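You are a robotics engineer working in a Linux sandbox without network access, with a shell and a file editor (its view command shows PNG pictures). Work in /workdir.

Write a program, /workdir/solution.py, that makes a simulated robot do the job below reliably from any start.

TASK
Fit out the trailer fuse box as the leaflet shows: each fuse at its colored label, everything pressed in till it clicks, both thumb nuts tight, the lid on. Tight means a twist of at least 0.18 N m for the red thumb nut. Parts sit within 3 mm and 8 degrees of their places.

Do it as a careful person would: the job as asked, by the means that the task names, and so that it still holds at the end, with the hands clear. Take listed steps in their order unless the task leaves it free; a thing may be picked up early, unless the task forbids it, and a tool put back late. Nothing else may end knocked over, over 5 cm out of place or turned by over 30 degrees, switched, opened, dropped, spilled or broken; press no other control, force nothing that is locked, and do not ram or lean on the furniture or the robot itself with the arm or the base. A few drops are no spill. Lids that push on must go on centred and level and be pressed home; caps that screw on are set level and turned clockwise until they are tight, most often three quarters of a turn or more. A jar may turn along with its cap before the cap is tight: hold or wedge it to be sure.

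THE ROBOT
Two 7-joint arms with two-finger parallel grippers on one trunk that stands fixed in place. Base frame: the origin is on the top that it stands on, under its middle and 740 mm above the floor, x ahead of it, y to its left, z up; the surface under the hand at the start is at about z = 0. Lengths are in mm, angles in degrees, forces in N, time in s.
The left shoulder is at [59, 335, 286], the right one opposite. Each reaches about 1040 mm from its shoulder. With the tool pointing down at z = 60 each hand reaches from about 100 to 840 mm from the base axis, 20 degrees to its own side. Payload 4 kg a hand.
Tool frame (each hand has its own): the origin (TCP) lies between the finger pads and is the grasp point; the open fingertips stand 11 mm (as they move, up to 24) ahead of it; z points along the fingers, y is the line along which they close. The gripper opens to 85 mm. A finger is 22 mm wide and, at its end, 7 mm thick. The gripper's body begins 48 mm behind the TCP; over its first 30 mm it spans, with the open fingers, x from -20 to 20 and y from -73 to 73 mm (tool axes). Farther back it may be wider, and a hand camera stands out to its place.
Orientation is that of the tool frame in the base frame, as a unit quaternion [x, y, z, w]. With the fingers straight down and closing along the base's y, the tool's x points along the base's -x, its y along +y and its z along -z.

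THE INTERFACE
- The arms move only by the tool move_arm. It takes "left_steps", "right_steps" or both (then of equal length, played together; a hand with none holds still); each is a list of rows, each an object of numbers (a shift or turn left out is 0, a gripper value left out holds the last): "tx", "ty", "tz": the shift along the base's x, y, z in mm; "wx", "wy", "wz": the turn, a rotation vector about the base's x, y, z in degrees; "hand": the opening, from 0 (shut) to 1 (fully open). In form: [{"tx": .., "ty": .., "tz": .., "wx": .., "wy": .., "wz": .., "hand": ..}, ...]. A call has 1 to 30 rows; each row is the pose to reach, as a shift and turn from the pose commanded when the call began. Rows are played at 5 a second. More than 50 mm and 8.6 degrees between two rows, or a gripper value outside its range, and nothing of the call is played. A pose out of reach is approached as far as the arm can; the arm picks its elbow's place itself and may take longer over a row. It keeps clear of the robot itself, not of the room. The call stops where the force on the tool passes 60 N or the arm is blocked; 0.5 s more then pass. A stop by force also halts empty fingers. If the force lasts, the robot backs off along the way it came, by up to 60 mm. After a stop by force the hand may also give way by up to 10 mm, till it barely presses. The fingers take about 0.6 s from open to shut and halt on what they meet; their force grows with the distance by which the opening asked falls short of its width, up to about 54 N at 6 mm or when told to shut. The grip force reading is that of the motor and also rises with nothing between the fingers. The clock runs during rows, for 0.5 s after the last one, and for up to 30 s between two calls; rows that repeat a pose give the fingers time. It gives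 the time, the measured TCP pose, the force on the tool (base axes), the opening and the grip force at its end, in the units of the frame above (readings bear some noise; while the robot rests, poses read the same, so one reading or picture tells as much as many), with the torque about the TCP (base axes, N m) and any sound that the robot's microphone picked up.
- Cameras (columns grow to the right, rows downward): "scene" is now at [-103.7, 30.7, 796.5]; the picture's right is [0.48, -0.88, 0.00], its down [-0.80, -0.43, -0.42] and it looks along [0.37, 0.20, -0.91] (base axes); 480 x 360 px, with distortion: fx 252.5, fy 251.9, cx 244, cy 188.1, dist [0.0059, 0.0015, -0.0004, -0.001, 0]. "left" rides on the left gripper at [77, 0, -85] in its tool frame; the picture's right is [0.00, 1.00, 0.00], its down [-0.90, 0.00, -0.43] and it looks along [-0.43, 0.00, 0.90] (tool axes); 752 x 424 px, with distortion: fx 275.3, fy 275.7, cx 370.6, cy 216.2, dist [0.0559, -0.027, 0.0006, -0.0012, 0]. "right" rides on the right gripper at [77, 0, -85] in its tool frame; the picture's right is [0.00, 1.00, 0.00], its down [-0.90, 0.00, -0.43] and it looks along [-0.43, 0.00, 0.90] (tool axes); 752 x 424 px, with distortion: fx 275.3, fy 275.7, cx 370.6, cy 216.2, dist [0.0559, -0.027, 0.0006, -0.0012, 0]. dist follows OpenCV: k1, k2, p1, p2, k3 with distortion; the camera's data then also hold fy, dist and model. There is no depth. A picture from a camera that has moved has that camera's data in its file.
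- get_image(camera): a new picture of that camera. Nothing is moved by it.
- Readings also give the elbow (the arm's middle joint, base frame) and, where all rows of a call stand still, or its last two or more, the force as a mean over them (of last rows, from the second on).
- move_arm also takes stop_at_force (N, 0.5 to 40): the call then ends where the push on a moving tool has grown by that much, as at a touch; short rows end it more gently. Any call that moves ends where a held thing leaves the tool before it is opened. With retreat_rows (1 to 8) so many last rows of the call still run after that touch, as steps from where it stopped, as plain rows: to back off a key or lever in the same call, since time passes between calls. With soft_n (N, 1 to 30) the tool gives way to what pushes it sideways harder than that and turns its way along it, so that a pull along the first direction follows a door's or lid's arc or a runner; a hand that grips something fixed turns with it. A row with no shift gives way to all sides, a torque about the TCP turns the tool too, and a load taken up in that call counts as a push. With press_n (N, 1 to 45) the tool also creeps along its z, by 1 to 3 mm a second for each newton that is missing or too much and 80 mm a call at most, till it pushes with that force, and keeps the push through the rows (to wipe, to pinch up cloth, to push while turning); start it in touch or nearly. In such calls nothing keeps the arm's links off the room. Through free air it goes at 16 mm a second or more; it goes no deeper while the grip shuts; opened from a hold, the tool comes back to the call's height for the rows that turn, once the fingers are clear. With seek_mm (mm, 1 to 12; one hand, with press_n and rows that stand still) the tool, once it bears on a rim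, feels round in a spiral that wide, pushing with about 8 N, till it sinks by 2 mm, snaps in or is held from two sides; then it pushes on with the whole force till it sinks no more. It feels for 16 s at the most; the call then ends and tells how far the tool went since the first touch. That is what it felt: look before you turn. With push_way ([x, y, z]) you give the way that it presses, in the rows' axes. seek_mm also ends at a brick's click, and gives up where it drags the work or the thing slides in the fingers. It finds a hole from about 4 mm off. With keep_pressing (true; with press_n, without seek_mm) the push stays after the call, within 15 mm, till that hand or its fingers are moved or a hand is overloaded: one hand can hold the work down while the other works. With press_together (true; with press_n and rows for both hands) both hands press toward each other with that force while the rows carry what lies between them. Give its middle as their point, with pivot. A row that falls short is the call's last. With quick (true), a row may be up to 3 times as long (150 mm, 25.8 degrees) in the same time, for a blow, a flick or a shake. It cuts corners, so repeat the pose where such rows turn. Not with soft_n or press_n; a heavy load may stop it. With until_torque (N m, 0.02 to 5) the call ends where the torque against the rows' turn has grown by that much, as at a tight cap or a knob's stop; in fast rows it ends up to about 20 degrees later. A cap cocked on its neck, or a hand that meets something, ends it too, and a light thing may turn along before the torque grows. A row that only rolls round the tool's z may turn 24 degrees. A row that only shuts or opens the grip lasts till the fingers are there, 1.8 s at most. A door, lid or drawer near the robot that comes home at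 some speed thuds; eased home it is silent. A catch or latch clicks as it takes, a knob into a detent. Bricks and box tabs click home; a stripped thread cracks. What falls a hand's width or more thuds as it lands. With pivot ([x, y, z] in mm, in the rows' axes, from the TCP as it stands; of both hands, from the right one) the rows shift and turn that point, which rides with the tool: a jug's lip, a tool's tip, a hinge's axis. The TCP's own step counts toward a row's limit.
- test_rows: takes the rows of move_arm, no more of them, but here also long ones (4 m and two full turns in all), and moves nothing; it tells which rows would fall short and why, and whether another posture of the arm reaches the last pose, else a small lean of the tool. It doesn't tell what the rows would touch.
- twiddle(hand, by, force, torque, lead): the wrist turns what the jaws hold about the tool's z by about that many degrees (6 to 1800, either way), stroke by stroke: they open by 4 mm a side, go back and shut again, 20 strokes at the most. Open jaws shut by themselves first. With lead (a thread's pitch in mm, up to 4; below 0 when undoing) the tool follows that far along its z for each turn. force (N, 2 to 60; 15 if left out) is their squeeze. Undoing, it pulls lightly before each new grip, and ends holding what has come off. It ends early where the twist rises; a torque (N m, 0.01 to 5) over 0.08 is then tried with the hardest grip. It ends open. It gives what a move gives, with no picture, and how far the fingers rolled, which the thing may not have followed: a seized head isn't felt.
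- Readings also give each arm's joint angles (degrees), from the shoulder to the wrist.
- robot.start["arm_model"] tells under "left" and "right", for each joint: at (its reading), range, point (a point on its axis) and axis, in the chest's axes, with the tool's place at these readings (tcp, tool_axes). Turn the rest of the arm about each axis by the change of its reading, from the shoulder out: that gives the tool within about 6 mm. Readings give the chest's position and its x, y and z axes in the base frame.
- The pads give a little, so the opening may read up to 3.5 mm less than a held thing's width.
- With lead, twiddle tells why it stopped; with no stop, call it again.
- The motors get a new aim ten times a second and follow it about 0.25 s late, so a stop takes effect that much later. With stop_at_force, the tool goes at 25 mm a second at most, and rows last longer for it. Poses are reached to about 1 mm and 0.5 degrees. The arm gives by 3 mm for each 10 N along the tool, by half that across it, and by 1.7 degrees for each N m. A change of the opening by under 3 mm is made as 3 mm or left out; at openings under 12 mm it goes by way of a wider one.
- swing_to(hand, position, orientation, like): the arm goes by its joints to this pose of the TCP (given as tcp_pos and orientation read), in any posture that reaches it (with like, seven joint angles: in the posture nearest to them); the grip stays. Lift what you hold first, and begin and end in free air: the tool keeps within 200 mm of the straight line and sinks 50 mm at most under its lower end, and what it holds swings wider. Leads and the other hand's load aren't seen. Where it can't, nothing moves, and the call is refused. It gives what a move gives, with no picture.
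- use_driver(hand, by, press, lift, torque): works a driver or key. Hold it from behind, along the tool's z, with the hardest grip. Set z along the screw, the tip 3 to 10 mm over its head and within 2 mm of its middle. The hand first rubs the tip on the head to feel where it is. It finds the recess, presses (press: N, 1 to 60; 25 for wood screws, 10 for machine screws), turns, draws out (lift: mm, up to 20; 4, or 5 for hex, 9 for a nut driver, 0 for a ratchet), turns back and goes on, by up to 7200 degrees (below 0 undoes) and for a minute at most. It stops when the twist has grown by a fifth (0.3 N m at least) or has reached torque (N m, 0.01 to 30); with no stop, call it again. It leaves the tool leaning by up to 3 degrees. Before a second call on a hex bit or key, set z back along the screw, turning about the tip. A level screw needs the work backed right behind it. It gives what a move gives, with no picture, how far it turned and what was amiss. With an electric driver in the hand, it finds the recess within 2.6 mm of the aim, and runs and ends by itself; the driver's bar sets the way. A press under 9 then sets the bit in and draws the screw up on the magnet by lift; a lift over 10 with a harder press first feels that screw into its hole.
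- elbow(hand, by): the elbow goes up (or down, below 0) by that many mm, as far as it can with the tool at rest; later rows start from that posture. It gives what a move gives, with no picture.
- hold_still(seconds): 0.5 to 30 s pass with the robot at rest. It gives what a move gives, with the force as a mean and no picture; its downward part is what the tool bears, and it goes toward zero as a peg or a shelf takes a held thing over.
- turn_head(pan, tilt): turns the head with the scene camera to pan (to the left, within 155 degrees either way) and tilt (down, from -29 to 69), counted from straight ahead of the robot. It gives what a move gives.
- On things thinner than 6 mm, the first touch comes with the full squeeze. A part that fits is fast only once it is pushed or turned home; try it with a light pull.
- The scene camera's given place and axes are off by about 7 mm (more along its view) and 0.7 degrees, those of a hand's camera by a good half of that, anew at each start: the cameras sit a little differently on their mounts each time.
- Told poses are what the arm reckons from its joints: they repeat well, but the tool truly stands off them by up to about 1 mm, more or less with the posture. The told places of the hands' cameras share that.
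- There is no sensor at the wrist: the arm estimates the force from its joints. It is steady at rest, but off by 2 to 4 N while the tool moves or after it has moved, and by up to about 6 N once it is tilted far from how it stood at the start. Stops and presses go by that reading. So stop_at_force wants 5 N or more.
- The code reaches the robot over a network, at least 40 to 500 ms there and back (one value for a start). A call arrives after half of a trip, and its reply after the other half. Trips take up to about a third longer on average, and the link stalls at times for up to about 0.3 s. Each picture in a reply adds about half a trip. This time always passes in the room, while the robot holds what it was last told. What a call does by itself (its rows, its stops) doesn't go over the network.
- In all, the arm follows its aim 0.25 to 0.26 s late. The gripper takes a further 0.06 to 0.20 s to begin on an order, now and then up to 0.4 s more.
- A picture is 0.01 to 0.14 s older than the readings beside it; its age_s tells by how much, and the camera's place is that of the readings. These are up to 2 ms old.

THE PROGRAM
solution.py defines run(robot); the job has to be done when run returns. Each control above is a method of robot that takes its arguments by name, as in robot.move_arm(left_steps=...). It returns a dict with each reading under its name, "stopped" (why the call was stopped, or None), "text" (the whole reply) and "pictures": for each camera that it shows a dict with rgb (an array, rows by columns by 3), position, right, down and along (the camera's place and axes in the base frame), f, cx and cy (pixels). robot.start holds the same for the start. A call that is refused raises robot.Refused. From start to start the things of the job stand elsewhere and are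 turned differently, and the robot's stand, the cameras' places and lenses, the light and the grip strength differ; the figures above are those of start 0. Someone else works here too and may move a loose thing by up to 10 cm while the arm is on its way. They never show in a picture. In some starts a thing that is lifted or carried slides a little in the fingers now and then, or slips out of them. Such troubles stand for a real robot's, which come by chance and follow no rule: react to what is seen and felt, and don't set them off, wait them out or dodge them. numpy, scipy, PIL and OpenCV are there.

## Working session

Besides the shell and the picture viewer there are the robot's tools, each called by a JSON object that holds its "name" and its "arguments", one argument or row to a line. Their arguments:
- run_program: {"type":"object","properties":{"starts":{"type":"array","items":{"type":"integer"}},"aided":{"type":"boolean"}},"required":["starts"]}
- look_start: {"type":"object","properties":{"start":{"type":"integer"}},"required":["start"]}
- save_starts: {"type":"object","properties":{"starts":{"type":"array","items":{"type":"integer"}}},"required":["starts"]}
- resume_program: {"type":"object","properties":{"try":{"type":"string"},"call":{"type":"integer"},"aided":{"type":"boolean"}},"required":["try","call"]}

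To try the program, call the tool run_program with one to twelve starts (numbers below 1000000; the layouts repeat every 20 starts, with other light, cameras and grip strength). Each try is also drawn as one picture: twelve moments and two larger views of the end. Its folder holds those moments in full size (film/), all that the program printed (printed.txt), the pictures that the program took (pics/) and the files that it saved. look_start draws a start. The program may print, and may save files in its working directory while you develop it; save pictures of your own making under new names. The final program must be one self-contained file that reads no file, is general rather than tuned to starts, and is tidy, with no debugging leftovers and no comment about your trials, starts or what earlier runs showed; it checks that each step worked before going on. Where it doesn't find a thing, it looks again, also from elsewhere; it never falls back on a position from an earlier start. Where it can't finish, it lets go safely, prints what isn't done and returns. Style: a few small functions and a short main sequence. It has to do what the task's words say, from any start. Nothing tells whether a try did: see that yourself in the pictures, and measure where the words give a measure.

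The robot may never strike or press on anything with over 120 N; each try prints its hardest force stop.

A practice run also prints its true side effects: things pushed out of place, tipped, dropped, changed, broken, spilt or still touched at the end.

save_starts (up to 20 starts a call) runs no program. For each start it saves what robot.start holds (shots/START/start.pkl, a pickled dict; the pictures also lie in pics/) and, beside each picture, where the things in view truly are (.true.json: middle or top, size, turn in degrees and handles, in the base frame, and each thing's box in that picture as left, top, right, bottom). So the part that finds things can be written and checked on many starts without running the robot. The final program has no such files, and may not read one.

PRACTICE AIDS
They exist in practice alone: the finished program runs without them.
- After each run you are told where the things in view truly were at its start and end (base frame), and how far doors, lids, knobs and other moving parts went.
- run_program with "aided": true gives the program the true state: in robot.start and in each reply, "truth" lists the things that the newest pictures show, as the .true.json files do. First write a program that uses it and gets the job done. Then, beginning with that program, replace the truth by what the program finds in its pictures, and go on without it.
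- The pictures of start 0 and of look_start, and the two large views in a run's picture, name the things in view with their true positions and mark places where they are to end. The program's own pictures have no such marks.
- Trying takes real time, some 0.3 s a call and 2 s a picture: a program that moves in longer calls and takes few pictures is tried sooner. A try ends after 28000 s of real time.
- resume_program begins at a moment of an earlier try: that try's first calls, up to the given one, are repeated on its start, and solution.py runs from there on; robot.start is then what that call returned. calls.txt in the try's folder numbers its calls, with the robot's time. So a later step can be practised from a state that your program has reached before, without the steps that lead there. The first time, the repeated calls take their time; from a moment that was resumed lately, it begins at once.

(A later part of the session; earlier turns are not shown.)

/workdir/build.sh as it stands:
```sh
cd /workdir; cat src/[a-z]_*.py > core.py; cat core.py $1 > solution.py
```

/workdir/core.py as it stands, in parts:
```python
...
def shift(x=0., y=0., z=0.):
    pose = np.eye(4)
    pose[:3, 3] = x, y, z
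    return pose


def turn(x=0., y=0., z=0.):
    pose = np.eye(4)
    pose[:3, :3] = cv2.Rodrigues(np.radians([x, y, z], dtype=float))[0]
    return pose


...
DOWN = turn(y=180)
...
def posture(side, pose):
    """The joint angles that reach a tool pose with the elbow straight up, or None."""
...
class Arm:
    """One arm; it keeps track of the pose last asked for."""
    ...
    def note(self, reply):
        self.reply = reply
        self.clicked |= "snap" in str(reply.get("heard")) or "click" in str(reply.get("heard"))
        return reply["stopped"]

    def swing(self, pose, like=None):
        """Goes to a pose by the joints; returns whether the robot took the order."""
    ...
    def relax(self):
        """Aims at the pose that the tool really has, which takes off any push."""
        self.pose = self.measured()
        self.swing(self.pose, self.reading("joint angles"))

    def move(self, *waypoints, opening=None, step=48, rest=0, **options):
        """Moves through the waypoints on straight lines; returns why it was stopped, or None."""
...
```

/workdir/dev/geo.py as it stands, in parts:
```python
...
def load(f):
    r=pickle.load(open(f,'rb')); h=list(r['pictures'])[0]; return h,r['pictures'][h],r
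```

View /workdir/tmp/m.png

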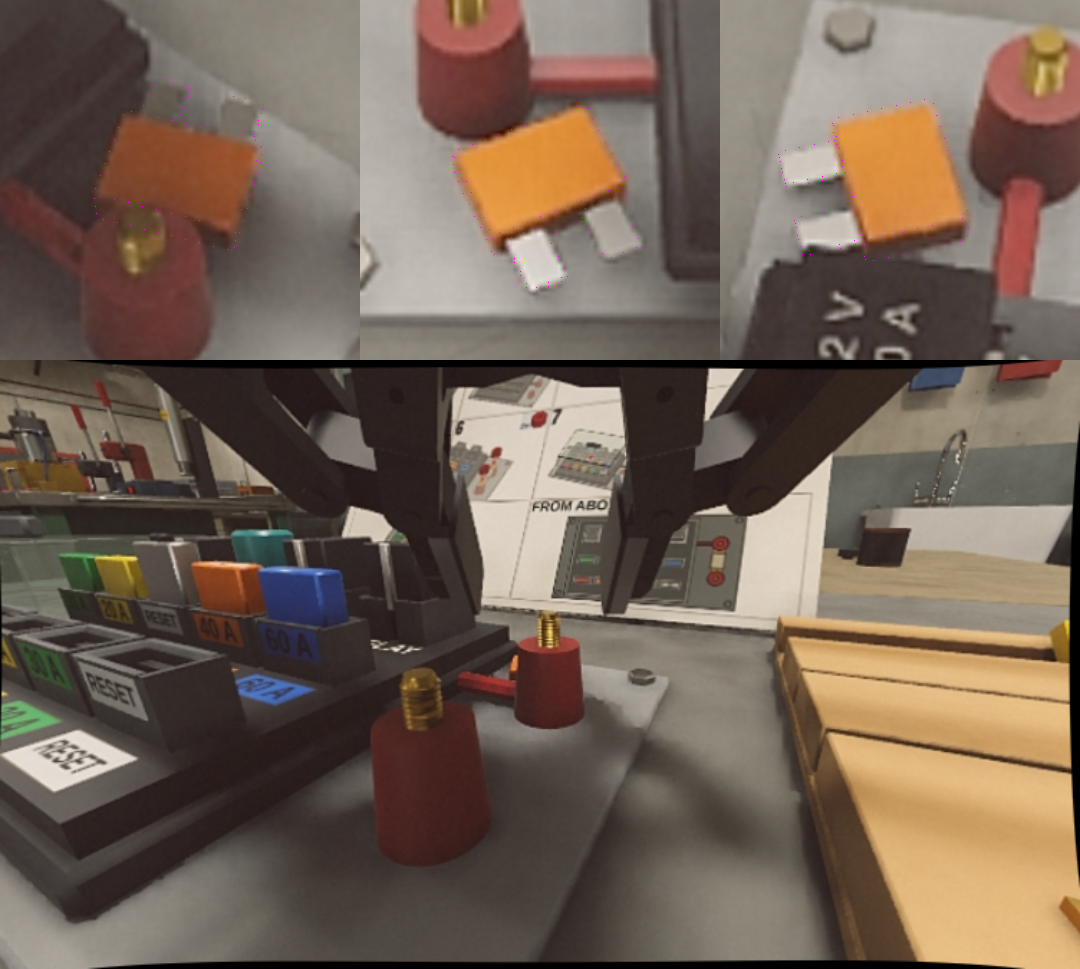

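```bash
cd /workdir; W=330 ./lg '036_start3' 15 15 '.' | tail -28; grep -h "twidd" runs/036*/log.txt | sed 's/  */ /g' | cut -c1-210 | awk '{ $1="";$2=""; print}' | grep -v "twist" | cut -c1-200 | head -30
```

```text
 #1107 1812s move_ l n10 -> [381.5 121.4 102.5] F [-0.7 -0.4 -1.1] w 25.7 
 #1108 1813s move_ l n2 {'stop_at_force': 12} -> [381.6 121.4 82. ] F [-0.6 -1.1 -1. ] w 25.7 
 #1109 look left
 < peek left fit grip [-0. -0. 28.1] est [382 121 63] y0 t0 | err [-0.4 -0.6 -0.6] true y-106.0 t0 seat y0
 #1110 1814s move_ l n2 -> [381.7 121.2 83.2] F [-1.2 -1.1 -0.8] w 25.7 
 < press #1124 n14 False [1.3 0.3 1.1] F [0.5 2.4 9.9] 
 > tighten 
 #1125 1834s twidd l n0 -> [380.8 117.4 68.1] F [-0.2 -1.4 1.7] M [0.34, 0.16, 0.04] w 24.8 STOP the force on the tool passed its limit at 79 N (the readings ['stopped: the force on the tool passed its limit at 79 N (the readings are from after the stop)
 #1126 1835s swing l n0 -> [380.8 117.8 68.1] F [-0.4 -1.7 -0.8] w 24.8 
 #1127 1837s move_ l n2 -> [380.8 117.8 68. ] F [-0.2 -1.7 -1.2] w 40.0 
 #1128 1838s move_ l n2 -> [381.7 121.5 67.4] F [0.2 0. -1.7] w 40.0 
 #1129 1900s twidd l n0 -> [381.5 118.8 67.1] F [-0.6 -0.6 -1. ] M [0.19, -0.22, 0.03] w 37.5 ['fingers rolled: 540.0', 'strokes: 7']
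 #1130 1901s swing l n0 -> [381.6 118.7 67. ] F [0.1 -0.8 -1.2] w 37.5 
 #1131 1902s move_ l n2 -> [381.6 118.7 67. ] F [0.2 -0.9 -1.2] w 40.8 
 #1132 1903s move_ l n2 -> [381.4 121.3 68. ] F [0.1 -0.4 -1.9] w 40.8 
 #1133 1962s twidd l n0 -> [381.7 119.4 67.2] F [0.2 -1.2 -0.9] M [0.22, -0.18, -0.02] w 40.8 ['fingers rolled: 710.0', 'strokes: 5']
 #1134 1963s swing l n0 -> [381.7 119.4 67.1] F [0.1 -1.2 -0.9] w 40.8 
 #1135 1964s move_ l n2 -> [381.7 119.4 67.1] F [0.1 -1.2 -0.9] w 40.8 
 #1136 1965s move_ l n2 -> [381.7 121.8 67.5] F [0. -1.5 -2.3] w 40.5 
 #1137 2045s twidd l n0 -> [381.3 119.2 67.6] F [-1.1 -0.5 -1.5] M [0.29, -0.27, 0.07] w 40.0 STOP the twist at the wrist rose to the torque asked for ['fingers rolled: 862.0', 'strokes: 7', 'stopped: the twist at the wrist rose to the torque asked for']
 #1138 2046s swing l n0 -> [381.2 119.2 67.5] F [-1.1 -0.5 -1.4] w 40.0 
 #1139 2047s move_ l n2 -> [381.3 119.2 67.5] F [-1.2 -0.6 -1.4] w 40.0 
 #1140 2048s move_ l n2 -> [382.5 120.8 67.5] F [-0.5 -1. -0.9] w 40.0 
 #1141 2060s twidd l n0 -> [382.5 119.1 67.7] F [-1.6 -0.6 -1.7] M [0.1, -0.38, 0.01] w 38.1 STOP the twist at the wrist rose to the torque asked for ['fingers rolled: 0.0', 'strokes: 2', 'stopped: the twist at the wrist rose to the torque asked for']
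 #1142 2060s swing l n0 -> [382.4 119.1 67.6] F [-1.5 -0.7 -1.7] w 38.1 
 < tighten True
 #1143 2062s move_ l n2 -> [382.5 119.1 67.6] F [-1.6 -0.7 -1.7] w 46.7 
 #1144 2063s move_ l n2 -> [383. 119. 118.3] F [-1.6 -0.9 -2.2] w 46.7 
  twidd l n0 -> [380.9 120.7 66.6] F [ 0.4 -0.1 -0.5] M [-0.09, 0.15, -0.19] w 40.3 ['fingers rolled: 708.0', 'strokes: 8']
  twidd l n0 -> [381. 120.7 66.3] F [ 0.3 -0.7 -0.1] M [-0.02, 0.15, -0.14] w 40.0 ['fingers rolled: 730.0', 'strokes: 7']
  twidd l n0 -> [318.7 120.6 66.6] F [ 0.6 -0.2 0. ] M [-0.11, 0.18, -0.24] w 40.3 ['fingers rolled: 670.0', 'strokes: 7']
  twidd l n0 -> [318.8 120. 66.9] F [ 1. -0.4 -0.2] M [-0.12, 0.24, -0.27] w 40.3 ['fingers rolled: 620.0', 'strokes: 6']
  twidd r n0 -> [380.8 120. 67. ] F [-0.3 -1.2 -1.4] M [0.33, 0.06, 0.04] w 40.4 ['fingers rolled: 401.0', 'strokes: 9']
  twidd r n0 -> [381.5 120.3 67.3] F [ 1.7 -0.8 -0.8] M [0.26, 0.25, 0.11] w 40.4 ['fingers rolled: 408.0', 'strokes: 7']
  twidd r n0 -> [380.6 119.7 67.7] F [-1. -0.2 -0.2] M [0.21, -0.06, 0.04] w 40.0 ['fingers rolled: 730.0', 'strokes: 5']
  twidd r n0 -> [319.1 120.7 67.3] F [ 1.5 -0.4 -0.2] M [0.27, 0.24, 0.04] w 40.4 ['fingers rolled: 790.0', 'strokes: 8']
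  twidd r n0 -> [319. 120.1 67.4] F [2.1 1.5 0.2] M [0.12, 0.37, 0.15] w 40.0 ['fingers rolled: 570.0', 'strokes: 7']
  twidd r n0 -> [319.2 120.8 67.3] F [2.4 0.2 0.8] M [0.22, 0.4, 0.02] w 39.6 ['fingers rolled: 600.0', 'strokes: 6']
  twidd l n0 -> [380.1 120.9 66.4] F [-0.6 1.2 -0.7] M [-0.04, 0.05, 0.27] w 40.5 ['fingers rolled: 840.0', 'strokes: 6']
  twidd l n0 -> [380.2 120.4 66.3] F [0.3 0.4 0.4] M [0.08, 0.07, 0.2] w 40.5 ['fingers rolled: 809.0', 'strokes: 7']
  twidd l n0 -> [318.2 119.9 66.3] F [-0.4 0.3 0.3] M [0.01, 0.04, 0.1] w 40.5 ['fingers rolled: 850.0', 'strokes: 6']
  twidd l n0 -> [318.5 120.4 66.5] F [ 1.4 -0.5 1.2] M [0.21, 0.5, 0.13] w 40.0 ['fingers rolled: 600.0', 'strokes: 6']
  twidd l n0 -> [380.9 120.8 66.5] F [-0.7 0.5 -2.4] M [-0.02, -0.14, 0.0] w 39.1 ['fingers rolled: 814.0', 'strokes: 8']
  twidd l n0 -> [381. 120.4 66.9] F [-1.4 1.2 -2.1] M [-0.03, -0.16, -0.1] w 39.6 ['fingers rolled: 900.0', 'strokes: 6']
  twidd l n0 -> [318.3 121.8 66.4] F [-1.2 1.9 -3.5] M [-0.01, -0.06, 0.04] w 40.5 ['fingers rolled: 670.0', 'strokes: 7']
  twidd l n0 -> [318.6 120.8 66.4] F [-2. 1. -1.] M [0.04, -0.3, 0.0] w 40.5 ['fingers rolled: 900.0', 'strokes: 6']
  twidd r n0 -> [381.2 120.1 66.4] F [-0.9 -0.6 0. ] M [0.14, -0.17, -0.03] w 40.5 ['fingers rolled: 756.0', 'strokes: 6']
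  twidd r n0 -> [381.4 119.9 67.2] F [-0.3 0.4 -0.9] M [-0.13, -0.03, -0.11] w 40.5 ['fingers rolled: 730.0', 'strokes: 5']
  twidd r n0 -> [318.6 119.9 66.5] F [-0.3 0.6 0.7] M [-0.11, -0.08, -0.11] w 40.5 ['fingers rolled: 770.0', 'strokes: 6']
  twidd r n0 -> [318.9 120. 66.8] F [ 0.2 1. -0.3] M [-0.25, -0.14, -0.07] w 40.0 ['fingers rolled: 671.0', 'strokes: 7']
  twidd r n0 -> [280.8 119. 66.4] F [0.7 0.3 1.1] M [-0.09, 0.1, 0.24] w 40.0 ['fingers rolled: 730.0', 'strokes: 8']
  twidd r n0 -> [280.6 119.1 66.5] F [-0.3 1.5 0.2] M [-0.15, -0.01, 0.12] w 38.8 ['fingers rolled: 760.0', 'strokes: 5']
  twidd l n0 -> [218.6 120.8 67.7] F [ 0.7 -0.7 -1.1] M [-0.02, 0.03, -0.05] w 40.4 ['fingers rolled: 1030.0', 'strokes: 6']
  twidd l n0 -> [218.4 120.1 66.2] F [ 0.5 -0.6 -1.7] M [-0.13, 0.05, 0.09] w 40.4 ['fingers rolled: 906.0', 'strokes: 7']
  twidd l n0 -> [380.8 117.4 68.1] F [-0.2 -1.4 1.7] M [0.34, 0.16, 0.04] w 24.8 STOP the force on the tool passed its limit at 79 N (the readings ['stopped: the force on the tool passed its limit at
  twidd l n0 -> [381.5 118.8 67.1] F [-0.6 -0.6 -1. ] M [0.19, -0.22, 0.03] w 37.5 ['fingers rolled: 540.0', 'strokes: 7']
  twidd l n0 -> [381.7 119.4 67.2] F [ 0.2 -1.2 -0.9] M [0.22, -0.18, -0.02] w 40.8 ['fingers rolled: 710.0', 'strokes: 5']
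  twidd l n0 -> [318.5 119.5 68.2] F [ 0.4 -0.4 -2.1] M [0.05, -0.05, -0.03] w 38.9 ['fingers rolled: 670.0', 'strokes: 7']
```

```bash
cd /workdir; grep -l "twidd.*passed its limit" runs/*/log.txt; grep -h -B3 "twidd.*passed its limit" runs/0[12]*/log.txt | cut -c1-250; grep -n "^112[4-6]" runs/036_start3/calls.txt | cut -c1-900
```

```text
runs/019_start0/log.txt
runs/036_start3/log.txt
 < settle True
   #946 2234s twidd l n0  -> [281.  120.   67.8] F [1.3 0.  0.6] M [-0.45, 0.25, 0.04] w 37.8   ['fingers rolled: 860.0', 'strokes: 6']
   #947 2295s twidd l n0  -> [281.  119.7  68. ] F [ 0.7 -0.4 -0.7] M [-0.19, 0.04, 0.11] w 37.8   ['fingers rolled: 720.0', 'strokes: 5']
   #948 2324s twidd l n0  -> [280.8 120.   68. ] F [1.6 2.9 3.8] M [-0.61, 0.67, 0.06] w 25.0 STOP the force on the tool passed its limit at 60 N (the readings  ['stopped: the force on the tool passed its limit at 60 N (the readings are from after th
1124:1124 1835.2 s swing_to
1125:1125 1836.6 s move_arm
1126:1126 1837.6 s move_arm
```

```bash
cd /workdir; sed -n 1118,1126p runs/036_start3/calls.txt | cut -c1-100; cat > solution.py <<'E'
import numpy as np
def run(robot):
    r=robot.start
    def show(r): print(r['clock'],r['left_tcp_pos'],r['left_force'],r['left_moment'],r['left_gripper_width'],r['left_joint angles'],r.get('stopped'),[l for l in r.get('text','').split('\n') if l.startswith(('fingers','strokes'))],[(t['centre'],t.get('yaw'),t.get('tilt')) for t in robot.get_image(camera='left').get('truth',[]) if 'nut' in t['name']])
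    show(r)
    r=robot.twiddle(hand='left',by=1800,torque=.3,lead=.25); show(r); print(r['text'][:1500])
E
```

```text
1118 1824.1 s move_arm
1119 1825.1 s move_arm
1120 1826.1 s move_arm
1121 1827.1 s move_arm
1122 1827.9 s swing_to
1123 1834.4 s twiddle
1124 1835.2 s swing_to
1125 1836.6 s move_arm
1126 1837.6 s move_arm
```

{"name": "resume_program", "arguments": {
  "try": "036_start3",
  "call": 1122,
  "aided": true
}}

```text
start 3: the program ran to its end; ended at 1905 s after 3 calls; force stops 0; side effects: none; picture: runs/037_start3/film.png
truly, at the start (base frame, mm): main fuse middle [307.0, -10.0, 29.0], turned 0.0 degrees; green blade fuse middle [360.0, -116.0, 27.0], turned -90.0 degrees; yellow blade fuse middle [405.0, -70.0, 27.0], turned -90.0 degrees; circuit breaker middle [405.0, -162.0, 32.0], turned -90.0 degrees; orange blade fuse middle [389.0, 77.0, 7.0], turned 43.0 degrees; blue blade fuse middle [462.0, -45.0, 20.0], turned 90.0 degrees; red blade fuse middle [360.0, -24.0, 27.0], turned -90.0 degrees; orange blade fuse middle [487.0, 141.0, 5.0], turned 67.0 degrees; yellow blade fuse middle [360.0, -70.0, 27.0], turned -90.0 degrees; green blade fuse middle [640.0, -43.0, 5.0], turned 15.0 degrees; circuit breaker middle [360.0, -162.0, 32.0], turned -90.0 degrees; plug-in relay middle [254.0, -66.0, 14.0], turned 66.0 degrees; turn signal flasher middle [214.0, 47.0, 14.0], turned 115.0 degrees; plug-in relay middle [397.0, -243.0, 14.0], turned -29.0 degrees; plug-in relay middle [303.0, 89.0, 18.0], turned -93.0 degrees; red thumb nut middle [307.0, -100.0, 32.0], turned -90.0 degrees
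truly, at the end (base frame, mm): main fuse middle [351.0, 121.0, 37.0], turned 90.0 degrees; green blade fuse middle [344.0, 350.0, 42.0], turned -90.0 degrees; yellow blade fuse middle [303.0, 269.0, 43.0], turned -90.0 degrees; circuit breaker middle [303.0, 190.0, 45.0], turned -89.0 degrees; orange blade fuse middle [303.0, 310.0, 40.0], turned 90.0 degrees; blue blade fuse middle [344.0, 190.0, 40.0], turned 90.0 degrees; red blade fuse middle [303.0, 350.0, 40.0], turned -90.0 degrees; orange blade fuse middle [344.0, 230.0, 40.0], turned 90.0 degrees; yellow blade fuse middle [344.0, 310.0, 40.0], turned 90.0 degrees; green blade fuse middle [303.0, 230.0, 42.0], turned 90.0 degrees; circuit breaker middle [344.0, 270.0, 46.0], turned -90.0 degrees; plug-in relay middle [396.0, 192.0, 43.0], turned -90.0 degrees; turn signal flasher middle [396.0, 296.0, 45.0], turned -90.0 degrees; plug-in relay middle [395.0, 348.0, 43.0], turned -90.0 degrees; plug-in relay middle [396.0, 244.0, 43.0], turned -90.0 degrees; red thumb nut middle [381.0, 120.0, 47.0], turned 5.0 degrees
1833.9 [381.3, 120.2, 68.6] [-2.7, -3.1, 0.1] [-0.16, 0.03, 0.0] 25.1 [30.1, 31.3, -3.7, 117.1, 3.5, 31.4, 98.5] None [] [([380.0, 120.0, 50.0], -115.0, 6)]
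1905.0 [381.9, 119.2, 67.1] [-1.0, -1.6, -1.4] [0.13, -0.23, 0.04] 38.1 [-5.1, 98.4, -115.6, 115.2, 86.6, 116.6, 175.9] None ['fingers rolled: 540.0', 'strokes: 8'] [([381.0, 120.0, 47.0], 5.0, 0)]
clock: 1905.0
left_tcp_pos: [381.9, 119.2, 67.1]
left_orientation: [0.793, 0.609, -0.002, -0.002]
left_force: [-1.0, -1.6, -1.4]
left_mean force: [-1.01, -1.65, -1.41]
left_moment: [0.13, -0.23, 0.04]
left_gripper_width: 38.1
left_grasp_force: 0.0
left_joint angles: [-5.1, 98.4, -115.6, 115.2, 86.6, 116.6, 175.9]
left_elbow: [474.0, 382.1, 230.2]
right_tcp_pos: [290.2, -600.4, 330.2]
right_orientation: [0.996, 0.086, 0.002, 0.0]
right_force: [-1.3, 0.8, 0.4]
right_mean force: [-1.25, 0.77, 0.43]
right_moment: [-0.12, -0.25, -0.03]
right_gripper_width: 85.3
right_grasp_force: 0.1
right_joint angles: [-46.7, 6.3, 3.7, 95.5, -0.6, 78.1, 60.4]
right_elbow: [88.1, -367.0, 704.0]
chest position: [-0.1, 0.1, 285.7]
chest axes: [[1.0, 0.0, 0.0], [0.0, 1.0, 0.0], [0.0, 0.0, 1.0]]
head pan, tilt: [28.5, 61.3]
fingers rolled: 540.0
strokes: 8
```

```bash
cd /workdir; cat > solution.py <<'E'
import numpy as np
def run(robot):
    r=robot.start
    def show(r,tag=''): print(tag,r['clock'],r['left_tcp_pos'],r['left_force'],r['left_gripper_width'],r['left_joint angles'],r['left_elbow'],r.get('stopped'),[l for l in r.get('text','').split('\n') if l.startswith(('fingers','strokes'))],[(t['centre'][2],t.get('yaw'),t.get('tilt')) for t in robot.get_image(camera='left').get('truth',[]) if 'nut' in t['name'] and t['centre'][1]>100])
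    show(r)
    r=robot.twiddle(hand='left',by=60,torque=.3,lead=.25); show(r,'60')
    r=robot.move_arm(left_steps=[dict(hand=.48)]*2); 
    j=r['left_joint angles'][6]; d=j+70; n=int(d/22)+1
    r=robot.move_arm(left_steps=[dict(wz=d*(i+1)/n) for i in range(n)]); show(r,'rolled')
    for by in (100,150,300,600):
        r=robot.twiddle(hand='left',by=by,torque=.3,lead=.25); show(r,str(by))
    print([ (k,v['range']) if isinstance(v,dict) and 'range' in v else None for k,v in (robot.start.get('arm_model',{}).get('left',{}) or {}).items()])
E
python3 - <<'E'
import pickle
s=pickle.load(open('/workdir/shots/0/start.pkl','rb'))
m=s['arm_model']['left']
print([j['range'] for j in (m['joints'] if 'joints' in m else m) if isinstance(j,dict)])
E
```

```text
[]
```

{"name": "resume_program", "arguments": {
  "try": "036_start3",
  "call": 1122,
  "aided": true
}}

```text
start 3: the program ran to its end; ended at 1951 s after 14 calls; force stops 0; side effects: none; picture: runs/038_start3/film.png
truly, at the start (base frame, mm): main fuse middle [307.0, -10.0, 29.0], turned 0.0 degrees; green blade fuse middle [360.0, -116.0, 27.0], turned -90.0 degrees; yellow blade fuse middle [405.0, -70.0, 27.0], turned -90.0 degrees; circuit breaker middle [405.0, -162.0, 32.0], turned -90.0 degrees; orange blade fuse middle [389.0, 77.0, 7.0], turned 43.0 degrees; blue blade fuse middle [462.0, -45.0, 20.0], turned 90.0 degrees; red blade fuse middle [360.0, -24.0, 27.0], turned -90.0 degrees; orange blade fuse middle [487.0, 141.0, 5.0], turned 67.0 degrees; yellow blade fuse middle [360.0, -70.0, 27.0], turned -90.0 degrees; green blade fuse middle [640.0, -43.0, 5.0], turned 15.0 degrees; circuit breaker middle [360.0, -162.0, 32.0], turned -90.0 degrees; plug-in relay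 middle [254.0, -66.0, 14.0], turned 66.0 degrees; turn signal flasher middle [214.0, 47.0, 14.0], turned 115.0 degrees; plug-in relay middle [397.0, -243.0, 14.0], turned -29.0 degrees; plug-in relay middle [303.0, 89.0, 18.0], turned -93.0 degrees; red thumb nut middle [307.0, -100.0, 32.0], turned -90.0 degrees
truly, at the end (base frame, mm): main fuse middle [350.0, 121.0, 37.0], turned 90.0 degrees; green blade fuse middle [344.0, 350.0, 42.0], turned -90.0 degrees; yellow blade fuse middle [303.0, 269.0, 43.0], turned -90.0 degrees; circuit breaker middle [303.0, 190.0, 45.0], turned -89.0 degrees; orange blade fuse middle [303.0, 310.0, 40.0], turned 90.0 degrees; blue blade fuse middle [344.0, 190.0, 40.0], turned 90.0 degrees; red blade fuse middle [303.0, 350.0, 40.0], turned -90.0 degrees; orange blade fuse middle [344.0, 230.0, 40.0], turned 90.0 degrees; yellow blade fuse middle [344.0, 310.0, 40.0], turned 90.0 degrees; green blade fuse middle [303.0, 230.0, 42.0], turned 90.0 degrees; circuit breaker middle [344.0, 270.0, 46.0], turned -90.0 degrees; plug-in relay middle [396.0, 192.0, 43.0], turned -90.0 degrees; turn signal flasher middle [396.0, 296.0, 45.0], turned -90.0 degrees; plug-in relay middle [395.0, 348.0, 43.0], turned -90.0 degrees; plug-in relay middle [396.0, 244.0, 43.0], turned -90.0 degrees; red thumb nut middle [381.0, 120.0, 45.0], turned 76.0 degrees
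 1833.9 [381.3, 120.2, 68.6] [-2.7, -3.1, 0.1] 25.1 [30.1, 31.3, -3.7, 117.1, 3.5, 31.4, 98.5] [252.0, 225.0, 645.1] None [] [(50.0, -115.0, 6)]
60 1840.1 [383.0, 122.0, 68.4] [-0.6, 0.0, -0.8] 38.1 [11.9, 35.1, -29.2, 116.3, 29.2, 35.5, 133.7] [296.0, 287.1, 632.2] None ['fingers rolled: 60.0', 'strokes: 1'] [(49.0, -172.0, 0)]
rolled 1844.5 [383.1, 121.1, 68.2] [-0.5, -1.5, -1.5] 41.3 [53.5, 33.6, 29.8, 117.6, -29.0, 36.1, -13.1] [205.1, 145.0, 635.1] None [] [(49.0, -172.0, 0)]
100 1852.0 [381.0, 116.8, 68.4] [0.0, -0.3, -1.3] 40.8 [27.3, 32.0, -8.0, 116.4, 7.2, 32.2, 50.5] [260.2, 233.0, 643.0] None ['fingers rolled: 100.0', 'strokes: 2'] [(49.0, 88.0, 0)]
150 1860.8 [380.8, 120.7, 68.4] [-0.7, -0.3, -1.0] 40.5 [-3.6, 45.1, -54.9, 115.9, 51.5, 47.2, 158.9] [352.9, 355.9, 585.9] None ['fingers rolled: 150.0', 'strokes: 2'] [(48.0, -62.0, 0)]
300 1891.7 [381.3, 117.9, 68.3] [-1.0, -1.0, -1.0] 40.8 [2.8, 40.6, -44.5, 115.1, 42.2, 42.5, 107.5] [331.2, 324.0, 608.2] None ['fingers rolled: 300.0', 'strokes: 3'] [(47.0, -3.0, 0)]
600 1950.8 [381.7, 118.9, 67.2] [0.3, -0.2, -1.3] 40.8 [-5.1, 49.0, -60.2, 115.0, 56.1, 52.5, 154.1] [372.0, 365.9, 566.1] None ['fingers rolled: 600.0', 'strokes: 6'] [(45.0, 76.0, 0)]
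[None, None, None, None, None, None, None]
```

```bash
cd /workdir; sh build.sh ""; cp core.py solution.py; cat >> solution.py <<'E'
np.set_printoptions(precision=1,suppress=True,linewidth=200)
def run(robot):
    arm=Arm(robot,'left')
    def show(tag=''):
        r=arm.reply; print(tag,r['clock'],r['left_tcp_pos'],r['left_force'],r['left_moment'][2],r['left_gripper_width'],np.round(r['left_joint angles']).astype(int).tolist(),r.get('stopped'),[l for l in r.get('text','').split('\n') if l.startswith(('fingers','strokes'))],[(t['centre'][2],t.get('yaw')) for t in robot.get_image(camera='left').get('truth',[]) if 'nut' in t['name'] and t['centre'][1]>100])
    p=shift(381.3,120.2,68.)@DOWN
    st=p@turn(z=-posture('left',p)[6]); print(posture('left',st))
    arm.move(opening=40,rest=2); show()
    for i in range(2):
        arm.swing(st@turn(z=-140)); show('back')
        arm.move(opening=22,rest=2); show('shut')
        arm.swing(st@turn(z=140)); show('fwd')
        arm.move(opening=40,rest=2)
    for i in range(3):
        arm.swing(st@turn(z=-100)); show('back')
        arm.note(robot.twiddle(hand='left',by=200,torque=.3,lead=.25)); show('tw')
        arm.relax(); arm.move(opening=40,rest=2)
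E
```

```text
(no output)
```

{"name": "resume_program", "arguments": {
  "try": "036_start3",
  "call": 1122,
  "aided": true
}}

```text
start 3: the program ran to its end; ended at 1953 s after 34 calls; force stops 1, the hardest at 60 N; side effects: wj post nut is still touched; picture: runs/039_start3/film.png
truly, at the start (base frame, mm): main fuse middle [307.0, -10.0, 29.0], turned 0.0 degrees; green blade fuse middle [360.0, -116.0, 27.0], turned -90.0 degrees; yellow blade fuse middle [405.0, -70.0, 27.0], turned -90.0 degrees; circuit breaker middle [405.0, -162.0, 32.0], turned -90.0 degrees; orange blade fuse middle [389.0, 77.0, 7.0], turned 43.0 degrees; blue blade fuse middle [462.0, -45.0, 20.0], turned 90.0 degrees; red blade fuse middle [360.0, -24.0, 27.0], turned -90.0 degrees; orange blade fuse middle [487.0, 141.0, 5.0], turned 67.0 degrees; yellow blade fuse middle [360.0, -70.0, 27.0], turned -90.0 degrees; green blade fuse middle [640.0, -43.0, 5.0], turned 15.0 degrees; circuit breaker middle [360.0, -162.0, 32.0], turned -90.0 degrees; plug-in relay middle [254.0, -66.0, 14.0], turned 66.0 degrees; turn signal flasher middle [214.0, 47.0, 14.0], turned 115.0 degrees; plug-in relay middle [397.0, -243.0, 14.0], turned -29.0 degrees; plug-in relay middle [303.0, 89.0, 18.0], turned -93.0 degrees; red thumb nut middle [307.0, -100.0, 32.0], turned -90.0 degrees
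truly, at the end (base frame, mm): main fuse middle [351.0, 119.0, 37.0], turned 90.0 degrees; green blade fuse middle [344.0, 350.0, 42.0], turned -90.0 degrees; yellow blade fuse middle [303.0, 269.0, 43.0], turned -90.0 degrees; circuit breaker middle [303.0, 190.0, 45.0], turned -89.0 degrees; orange blade fuse middle [303.0, 310.0, 40.0], turned 90.0 degrees; blue blade fuse middle [344.0, 190.0, 40.0], turned 90.0 degrees; red blade fuse middle [303.0, 350.0, 40.0], turned -90.0 degrees; orange blade fuse middle [344.0, 230.0, 40.0], turned 90.0 degrees; yellow blade fuse middle [344.0, 310.0, 40.0], turned 90.0 degrees; green blade fuse middle [303.0, 230.0, 42.0], turned 90.0 degrees; circuit breaker middle [344.0, 270.0, 46.0], turned -90.0 degrees; plug-in relay middle [396.0, 192.0, 43.0], turned -90.0 degrees; turn signal flasher middle [396.0, 296.0, 45.0], turned -90.0 degrees; plug-in relay middle [395.0, 348.0, 43.0], turned -90.0 degrees; plug-in relay middle [396.0, 244.0, 43.0], turned -90.0 degrees; red thumb nut middle [381.0, 120.0, 47.0], turned -9.0 degrees
[ 33.1  31.4   0.  117.    0.   31.6   0. ]
 1835.7 [381.3, 120.2, 68.5] [-0.4, 0.5, -0.1] 0.0 40.0 [30, 31, -4, 117, 4, 31, 98] None [] [(49.0, -113.0)]
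back 1848.5 [381.2, 120.4, 67.5] [-0.8, -0.9, -1.3] -0.03 40.0 [35, 31, 2, 117, -2, 31, -137] None [] [(49.0, -113.0)]
shut 1850.0 [380.2, 120.1, 67.9] [-3.0, -2.0, -1.6] -0.05 26.7 [35, 31, 2, 117, -2, 32, -138] None [] [(49.0, -113.0)]
fwd 1864.7 [379.7, 119.1, 67.1] [-2.7, -3.9, -0.9] 0.06 26.7 [31, 32, -3, 117, 2, 32, 138] None [] [(48.0, -32.0)]
back 1880.6 [381.5, 120.3, 67.2] [-0.1, -1.0, -0.5] 0.11 39.7 [35, 31, 3, 117, -3, 31, -137] None [] [(48.0, -32.0)]
shut 1882.4 [380.3, 120.0, 67.7] [-1.5, -1.6, -0.1] 0.12 26.7 [35, 31, 3, 117, -3, 32, -137] None [] [(48.0, -32.0)]
fwd 1897.1 [379.9, 119.2, 67.3] [-2.2, -3.6, -1.7] 0.16 26.7 [31, 32, -3, 117, 3, 32, 137] None [] [(47.0, 47.0)]
back 1911.0 [381.1, 120.4, 67.4] [0.1, -0.1, -0.8] 0.05 39.7 [34, 31, 2, 117, -2, 32, -97] None [] [(47.0, 47.0)]
tw 1931.5 [381.2, 117.9, 67.6] [-0.1, -0.4, -2.1] 0.11 37.5 [2, 41, -46, 116, 45, 43, 67] None ['fingers rolled: 200.0', 'strokes: 4'] [(46.0, 165.0)]
back 1942.5 [350.2, 111.4, 58.5] [-46.2, -23.6, -5.6] -1.31 42.9 [36, 33, 0, 117, -2, 34, -97] None [] [(47.0, -74.0)]
tw 1944.5 [337.3, 116.9, 67.7] [1.5, -1.3, 0.1] 0.04 0.0 [38, 31, 2, 118, -2, 36, -100] the force on the tool passed its limit at 60 N (the readings are from after the stop); the commanded pose is now the measured one ['fingers rolled: 0.0', 'strokes: 0'] [(47.0, -101.0)]
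back 1947.9 [350.5, 111.4, 64.8] [-46.9, -22.9, 0.9] -0.19 39.7 [36, 32, 0, 118, -4, 34, -97] None [] [(47.0, -97.0)]
tw 1950.4 [359.2, 107.9, 69.6] [0.0, -1.5, -1.3] 0.05 0.0 [37, 31, 2, 117, -3, 34, -99] the jaws are shut, and hold nothing ['fingers rolled: 0.0', 'strokes: 0'] [(47.0, -102.0)]
```

```bash
cd /workdir; cp core.py solution.py; cat >> solution.py <<'E'
np.set_printoptions(precision=1,suppress=True,linewidth=200)
def run(robot):
    arm=Arm(robot,'left'); out=open('o.txt','w')
    def show(tag=''):
        r=arm.reply; print(tag,round(r['clock']),r['left_tcp_pos'],np.round(r['left_joint angles']).astype(int)[[2,6]],str(r.get('stopped') or '')[:12],[l.split(':')[1] for l in r.get('text','').split('\n') if l.startswith(('fingers','strokes'))] or '',[(t['centre'][2],t.get('yaw')) for t in robot.get_image(camera='left').get('truth',[]) if 'nut' in t['name'] and t['centre'][1]>100] if tag=='tw' else '',file=out,end='\n' if tag=='tw' else ' | ')
    p=shift(381.3,120.2,68.)@DOWN
    st=p@turn(z=-posture('left',p)[6]-80)
    arm.move(opening=48,rest=2); arm.move(st@turn(z=90),rest=1)
    tight=0
    for i in range(20):
        arm.move(st,rest=1); show('b')
        arm.note(robot.elbow(hand='left',by=300)); show('e')
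        s=str(arm.note(robot.twiddle(hand='left',by=170,torque=.3,lead=.25))); show('tw')
        tight=tight+1 if 'twist' in s else 0
        arm.relax(); arm.move(opening=48,rest=2)
        if tight==2: break
    out.close()
E
```

```text
(no output)
```

{"name": "resume_program", "arguments": {
  "try": "036_start3",
  "call": 1122,
  "aided": true
}}

```text
start 3: the program ran to its end; ended at 2087 s after 86 calls; force stops 0; side effects: none; picture: runs/040_start3/film.png
truly, at the start (base frame, mm): main fuse middle [307.0, -10.0, 29.0], turned 0.0 degrees; green blade fuse middle [360.0, -116.0, 27.0], turned -90.0 degrees; yellow blade fuse middle [405.0, -70.0, 27.0], turned -90.0 degrees; circuit breaker middle [405.0, -162.0, 32.0], turned -90.0 degrees; orange blade fuse middle [389.0, 77.0, 7.0], turned 43.0 degrees; blue blade fuse middle [462.0, -45.0, 20.0], turned 90.0 degrees; red blade fuse middle [360.0, -24.0, 27.0], turned -90.0 degrees; orange blade fuse middle [487.0, 141.0, 5.0], turned 67.0 degrees; yellow blade fuse middle [360.0, -70.0, 27.0], turned -90.0 degrees; green blade fuse middle [640.0, -43.0, 5.0], turned 15.0 degrees; circuit breaker middle [360.0, -162.0, 32.0], turned -90.0 degrees; plug-in relay middle [254.0, -66.0, 14.0], turned 66.0 degrees; turn signal flasher middle [214.0, 47.0, 14.0], turned 115.0 degrees; plug-in relay middle [397.0, -243.0, 14.0], turned -29.0 degrees; plug-in relay middle [303.0, 89.0, 18.0], turned -93.0 degrees; red thumb nut middle [307.0, -100.0, 32.0], turned -90.0 degrees
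truly, at the end (base frame, mm): main fuse middle [351.0, 121.0, 37.0], turned 90.0 degrees; green blade fuse middle [344.0, 350.0, 42.0], turned -90.0 degrees; yellow blade fuse middle [303.0, 269.0, 43.0], turned -90.0 degrees; circuit breaker middle [303.0, 190.0, 45.0], turned -89.0 degrees; orange blade fuse middle [303.0, 310.0, 40.0], turned 90.0 degrees; blue blade fuse middle [344.0, 190.0, 40.0], turned 90.0 degrees; red blade fuse middle [303.0, 350.0, 40.0], turned -90.0 degrees; orange blade fuse middle [344.0, 230.0, 40.0], turned 90.0 degrees; yellow blade fuse middle [344.0, 310.0, 40.0], turned 90.0 degrees; green blade fuse middle [303.0, 230.0, 42.0], turned 90.0 degrees; circuit breaker middle [344.0, 270.0, 46.0], turned -90.0 degrees; plug-in relay middle [396.0, 192.0, 43.0], turned -90.0 degrees; turn signal flasher middle [396.0, 296.0, 45.0], turned -90.0 degrees; plug-in relay middle [395.0, 348.0, 43.0], turned -90.0 degrees; plug-in relay middle [396.0, 244.0, 43.0], turned -90.0 degrees; red thumb nut middle [381.0, 120.0, 42.0], turned -115.0 degrees
```

```bash
cd /workdir; cat runs/040*/o.txt | sed 's/  */ /g'
```

```text
b 1841 [383.0, 121.1, 68.3] [ 67 -24] | e 1843 [382.3, 121.1, 67.8] [ 26 -54] | tw 1852 [379.6, 117.1, 68.5] [-28 64] [' 170.0', ' 2'] [(48.0, 79.0)]
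b 1860 [381.4, 120.4, 67.9] [ 19 -61] | e 1860 [381.4, 120.4, 67.9] [ 19 -61] | tw 1870 [380.1, 118.2, 67.5] [-30 61] [' 170.0', ' 2'] [(48.0, -92.0)]
b 1877 [381.2, 120.2, 68.0] [ 17 -63] | e 1878 [381.2, 120.3, 68.1] [ 17 -63] | tw 1887 [380.5, 117.6, 67.4] [-30 60] [' 170.0', ' 2'] [(47.0, 98.0)]
b 1894 [381.2, 120.1, 67.8] [ 17 -64] | e 1895 [381.3, 120.2, 67.9] [ 17 -64] | tw 1904 [380.2, 117.9, 67.3] [-31 60] [' 170.0', ' 2'] [(47.0, -72.0)]
b 1912 [381.2, 120.8, 67.5] [ 16 -64] | e 1912 [381.3, 120.7, 67.5] [ 16 -64] | tw 1922 [380.1, 117.7, 68.2] [-31 60] [' 170.0', ' 2'] [(46.0, 123.0)]
b 1929 [381.1, 120.2, 68.2] [ 16 -65] | e 1930 [381.2, 120.2, 68.2] [ 16 -65] | tw 1939 [380.4, 117.9, 67.5] [-31 60] [' 170.0', ' 2'] [(45.0, -48.0)]
b 1946 [381.7, 120.2, 68.1] [ 16 -64] | e 1947 [381.7, 120.3, 67.9] [ 16 -64] | tw 1955 [380.4, 117.5, 67.4] [-32 60] [' 170.0', ' 2'] [(45.0, 142.0)]
b 1963 [381.4, 119.9, 68.4] [ 16 -65] | e 1964 [381.4, 119.9, 68.3] [ 16 -65] | tw 1973 [380.4, 118.3, 67.5] [-32 59] [' 170.0', ' 2'] [(44.0, -28.0)]
b 1980 [381.3, 120.4, 68.0] [ 15 -65] | e 1981 [381.3, 120.6, 67.9] [ 15 -65] | tw 1990 [380.5, 117.6, 67.3] [-32 59] [' 170.0', ' 2'] [(44.0, 163.0)]
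b 1997 [381.0, 120.2, 67.7] [ 15 -65] | e 1998 [381.2, 120.2, 67.9] [ 15 -65] | tw 2007 [380.5, 117.7, 68.3] [-32 59] [' 170.0', ' 2'] [(43.0, -8.0)]
b 2014 [381.1, 120.1, 68.4] [ 15 -65] | e 2015 [381.3, 120.1, 68.4] [ 15 -65] | tw 2024 [380.5, 118.1, 68.8] [-32 60] [' 170.0', ' 2'] [(42.0, -179.0)]
b 2031 [381.5, 120.2, 68.1] [ 15 -66] | e 2032 [381.5, 120.2, 68.0] [ 15 -66] | tw 2041 [380.0, 117.6, 67.3] [-32 59] [' 170.0', ' 2'] [(42.0, 11.0)]
b 2048 [381.1, 120.0, 67.8] [ 15 -65] | e 2049 [381.2, 120.0, 67.8] [ 15 -65] | tw 2067 [381.4, 118.5, 67.4] [-11 2] the twist at [' 147.0', ' 3'] [(42.0, -114.0)]
b 2072 [380.9, 119.8, 68.0] [ 15 -65] | e 2073 [381.2, 119.8, 68.2] [ 15 -65] | tw 2084 [380.7, 119.4, 68.1] [ 14 -62] the twist at [' 2.0', ' 2'] [(42.0, -115.0)]
```

```bash
cd /workdir; grep -h "left the tool\|slipped" runs/0[23]*/log.txt | sed 's/  */ /g' | cut -c1-120 | sort | uniq | head -40; ls -d runs/0[23]*/ | wc -l
```

```text
 ! hand_over stopped in row 1 (right hand): the held thing left the tool; the commanded pose is now the measured one
 ! hand_over stopped in row 2 (left hand): the held thing left the tool; the commanded pose is now the measured one
 ! pick stopped in row 2 (left hand): the held thing left the tool; the commanded pose is now the measured one
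 ! pick stopped in row 2 (right hand): the held thing left the tool; the commanded pose is now the measured one
 ! travel stopped in row 1 (right hand): the held thing left the tool; the commanded pose is now the measured one
 ! travel stopped in row 2 (left hand): the held thing left the tool; the commanded pose is now the measured one
 #153 418s move_ l n2 -> [ 234. -161.6 150.7] F [ 0.2 -1. -3.1] w 0.0 STOP the held thing left the tool; the commanded p
 #191 377s move_ r n2 -> [216.6 40.4 79.3] F [-0.2 -0.2 0. ] w 0.0 STOP the held thing left the tool; the commanded pose
 #192 378s move_ r n2 -> [216.1 40.4 80.1] F [-1. 1.3 -0.2] w 0.0 STOP the held thing left the tool; the commanded pose 
 #828 1483s move_ l n2 -> [334.9 141.3 92.4] F [1. 1.4 1.5] w 0.0 STOP the held thing left the tool; the commanded pose 
 #911 1990s move_ l n2 -> [312.6 582.7 134.9] F [ 0.1 -0.3 -0.9] w 0.0 STOP the held thing left the tool; the commanded 
42
```

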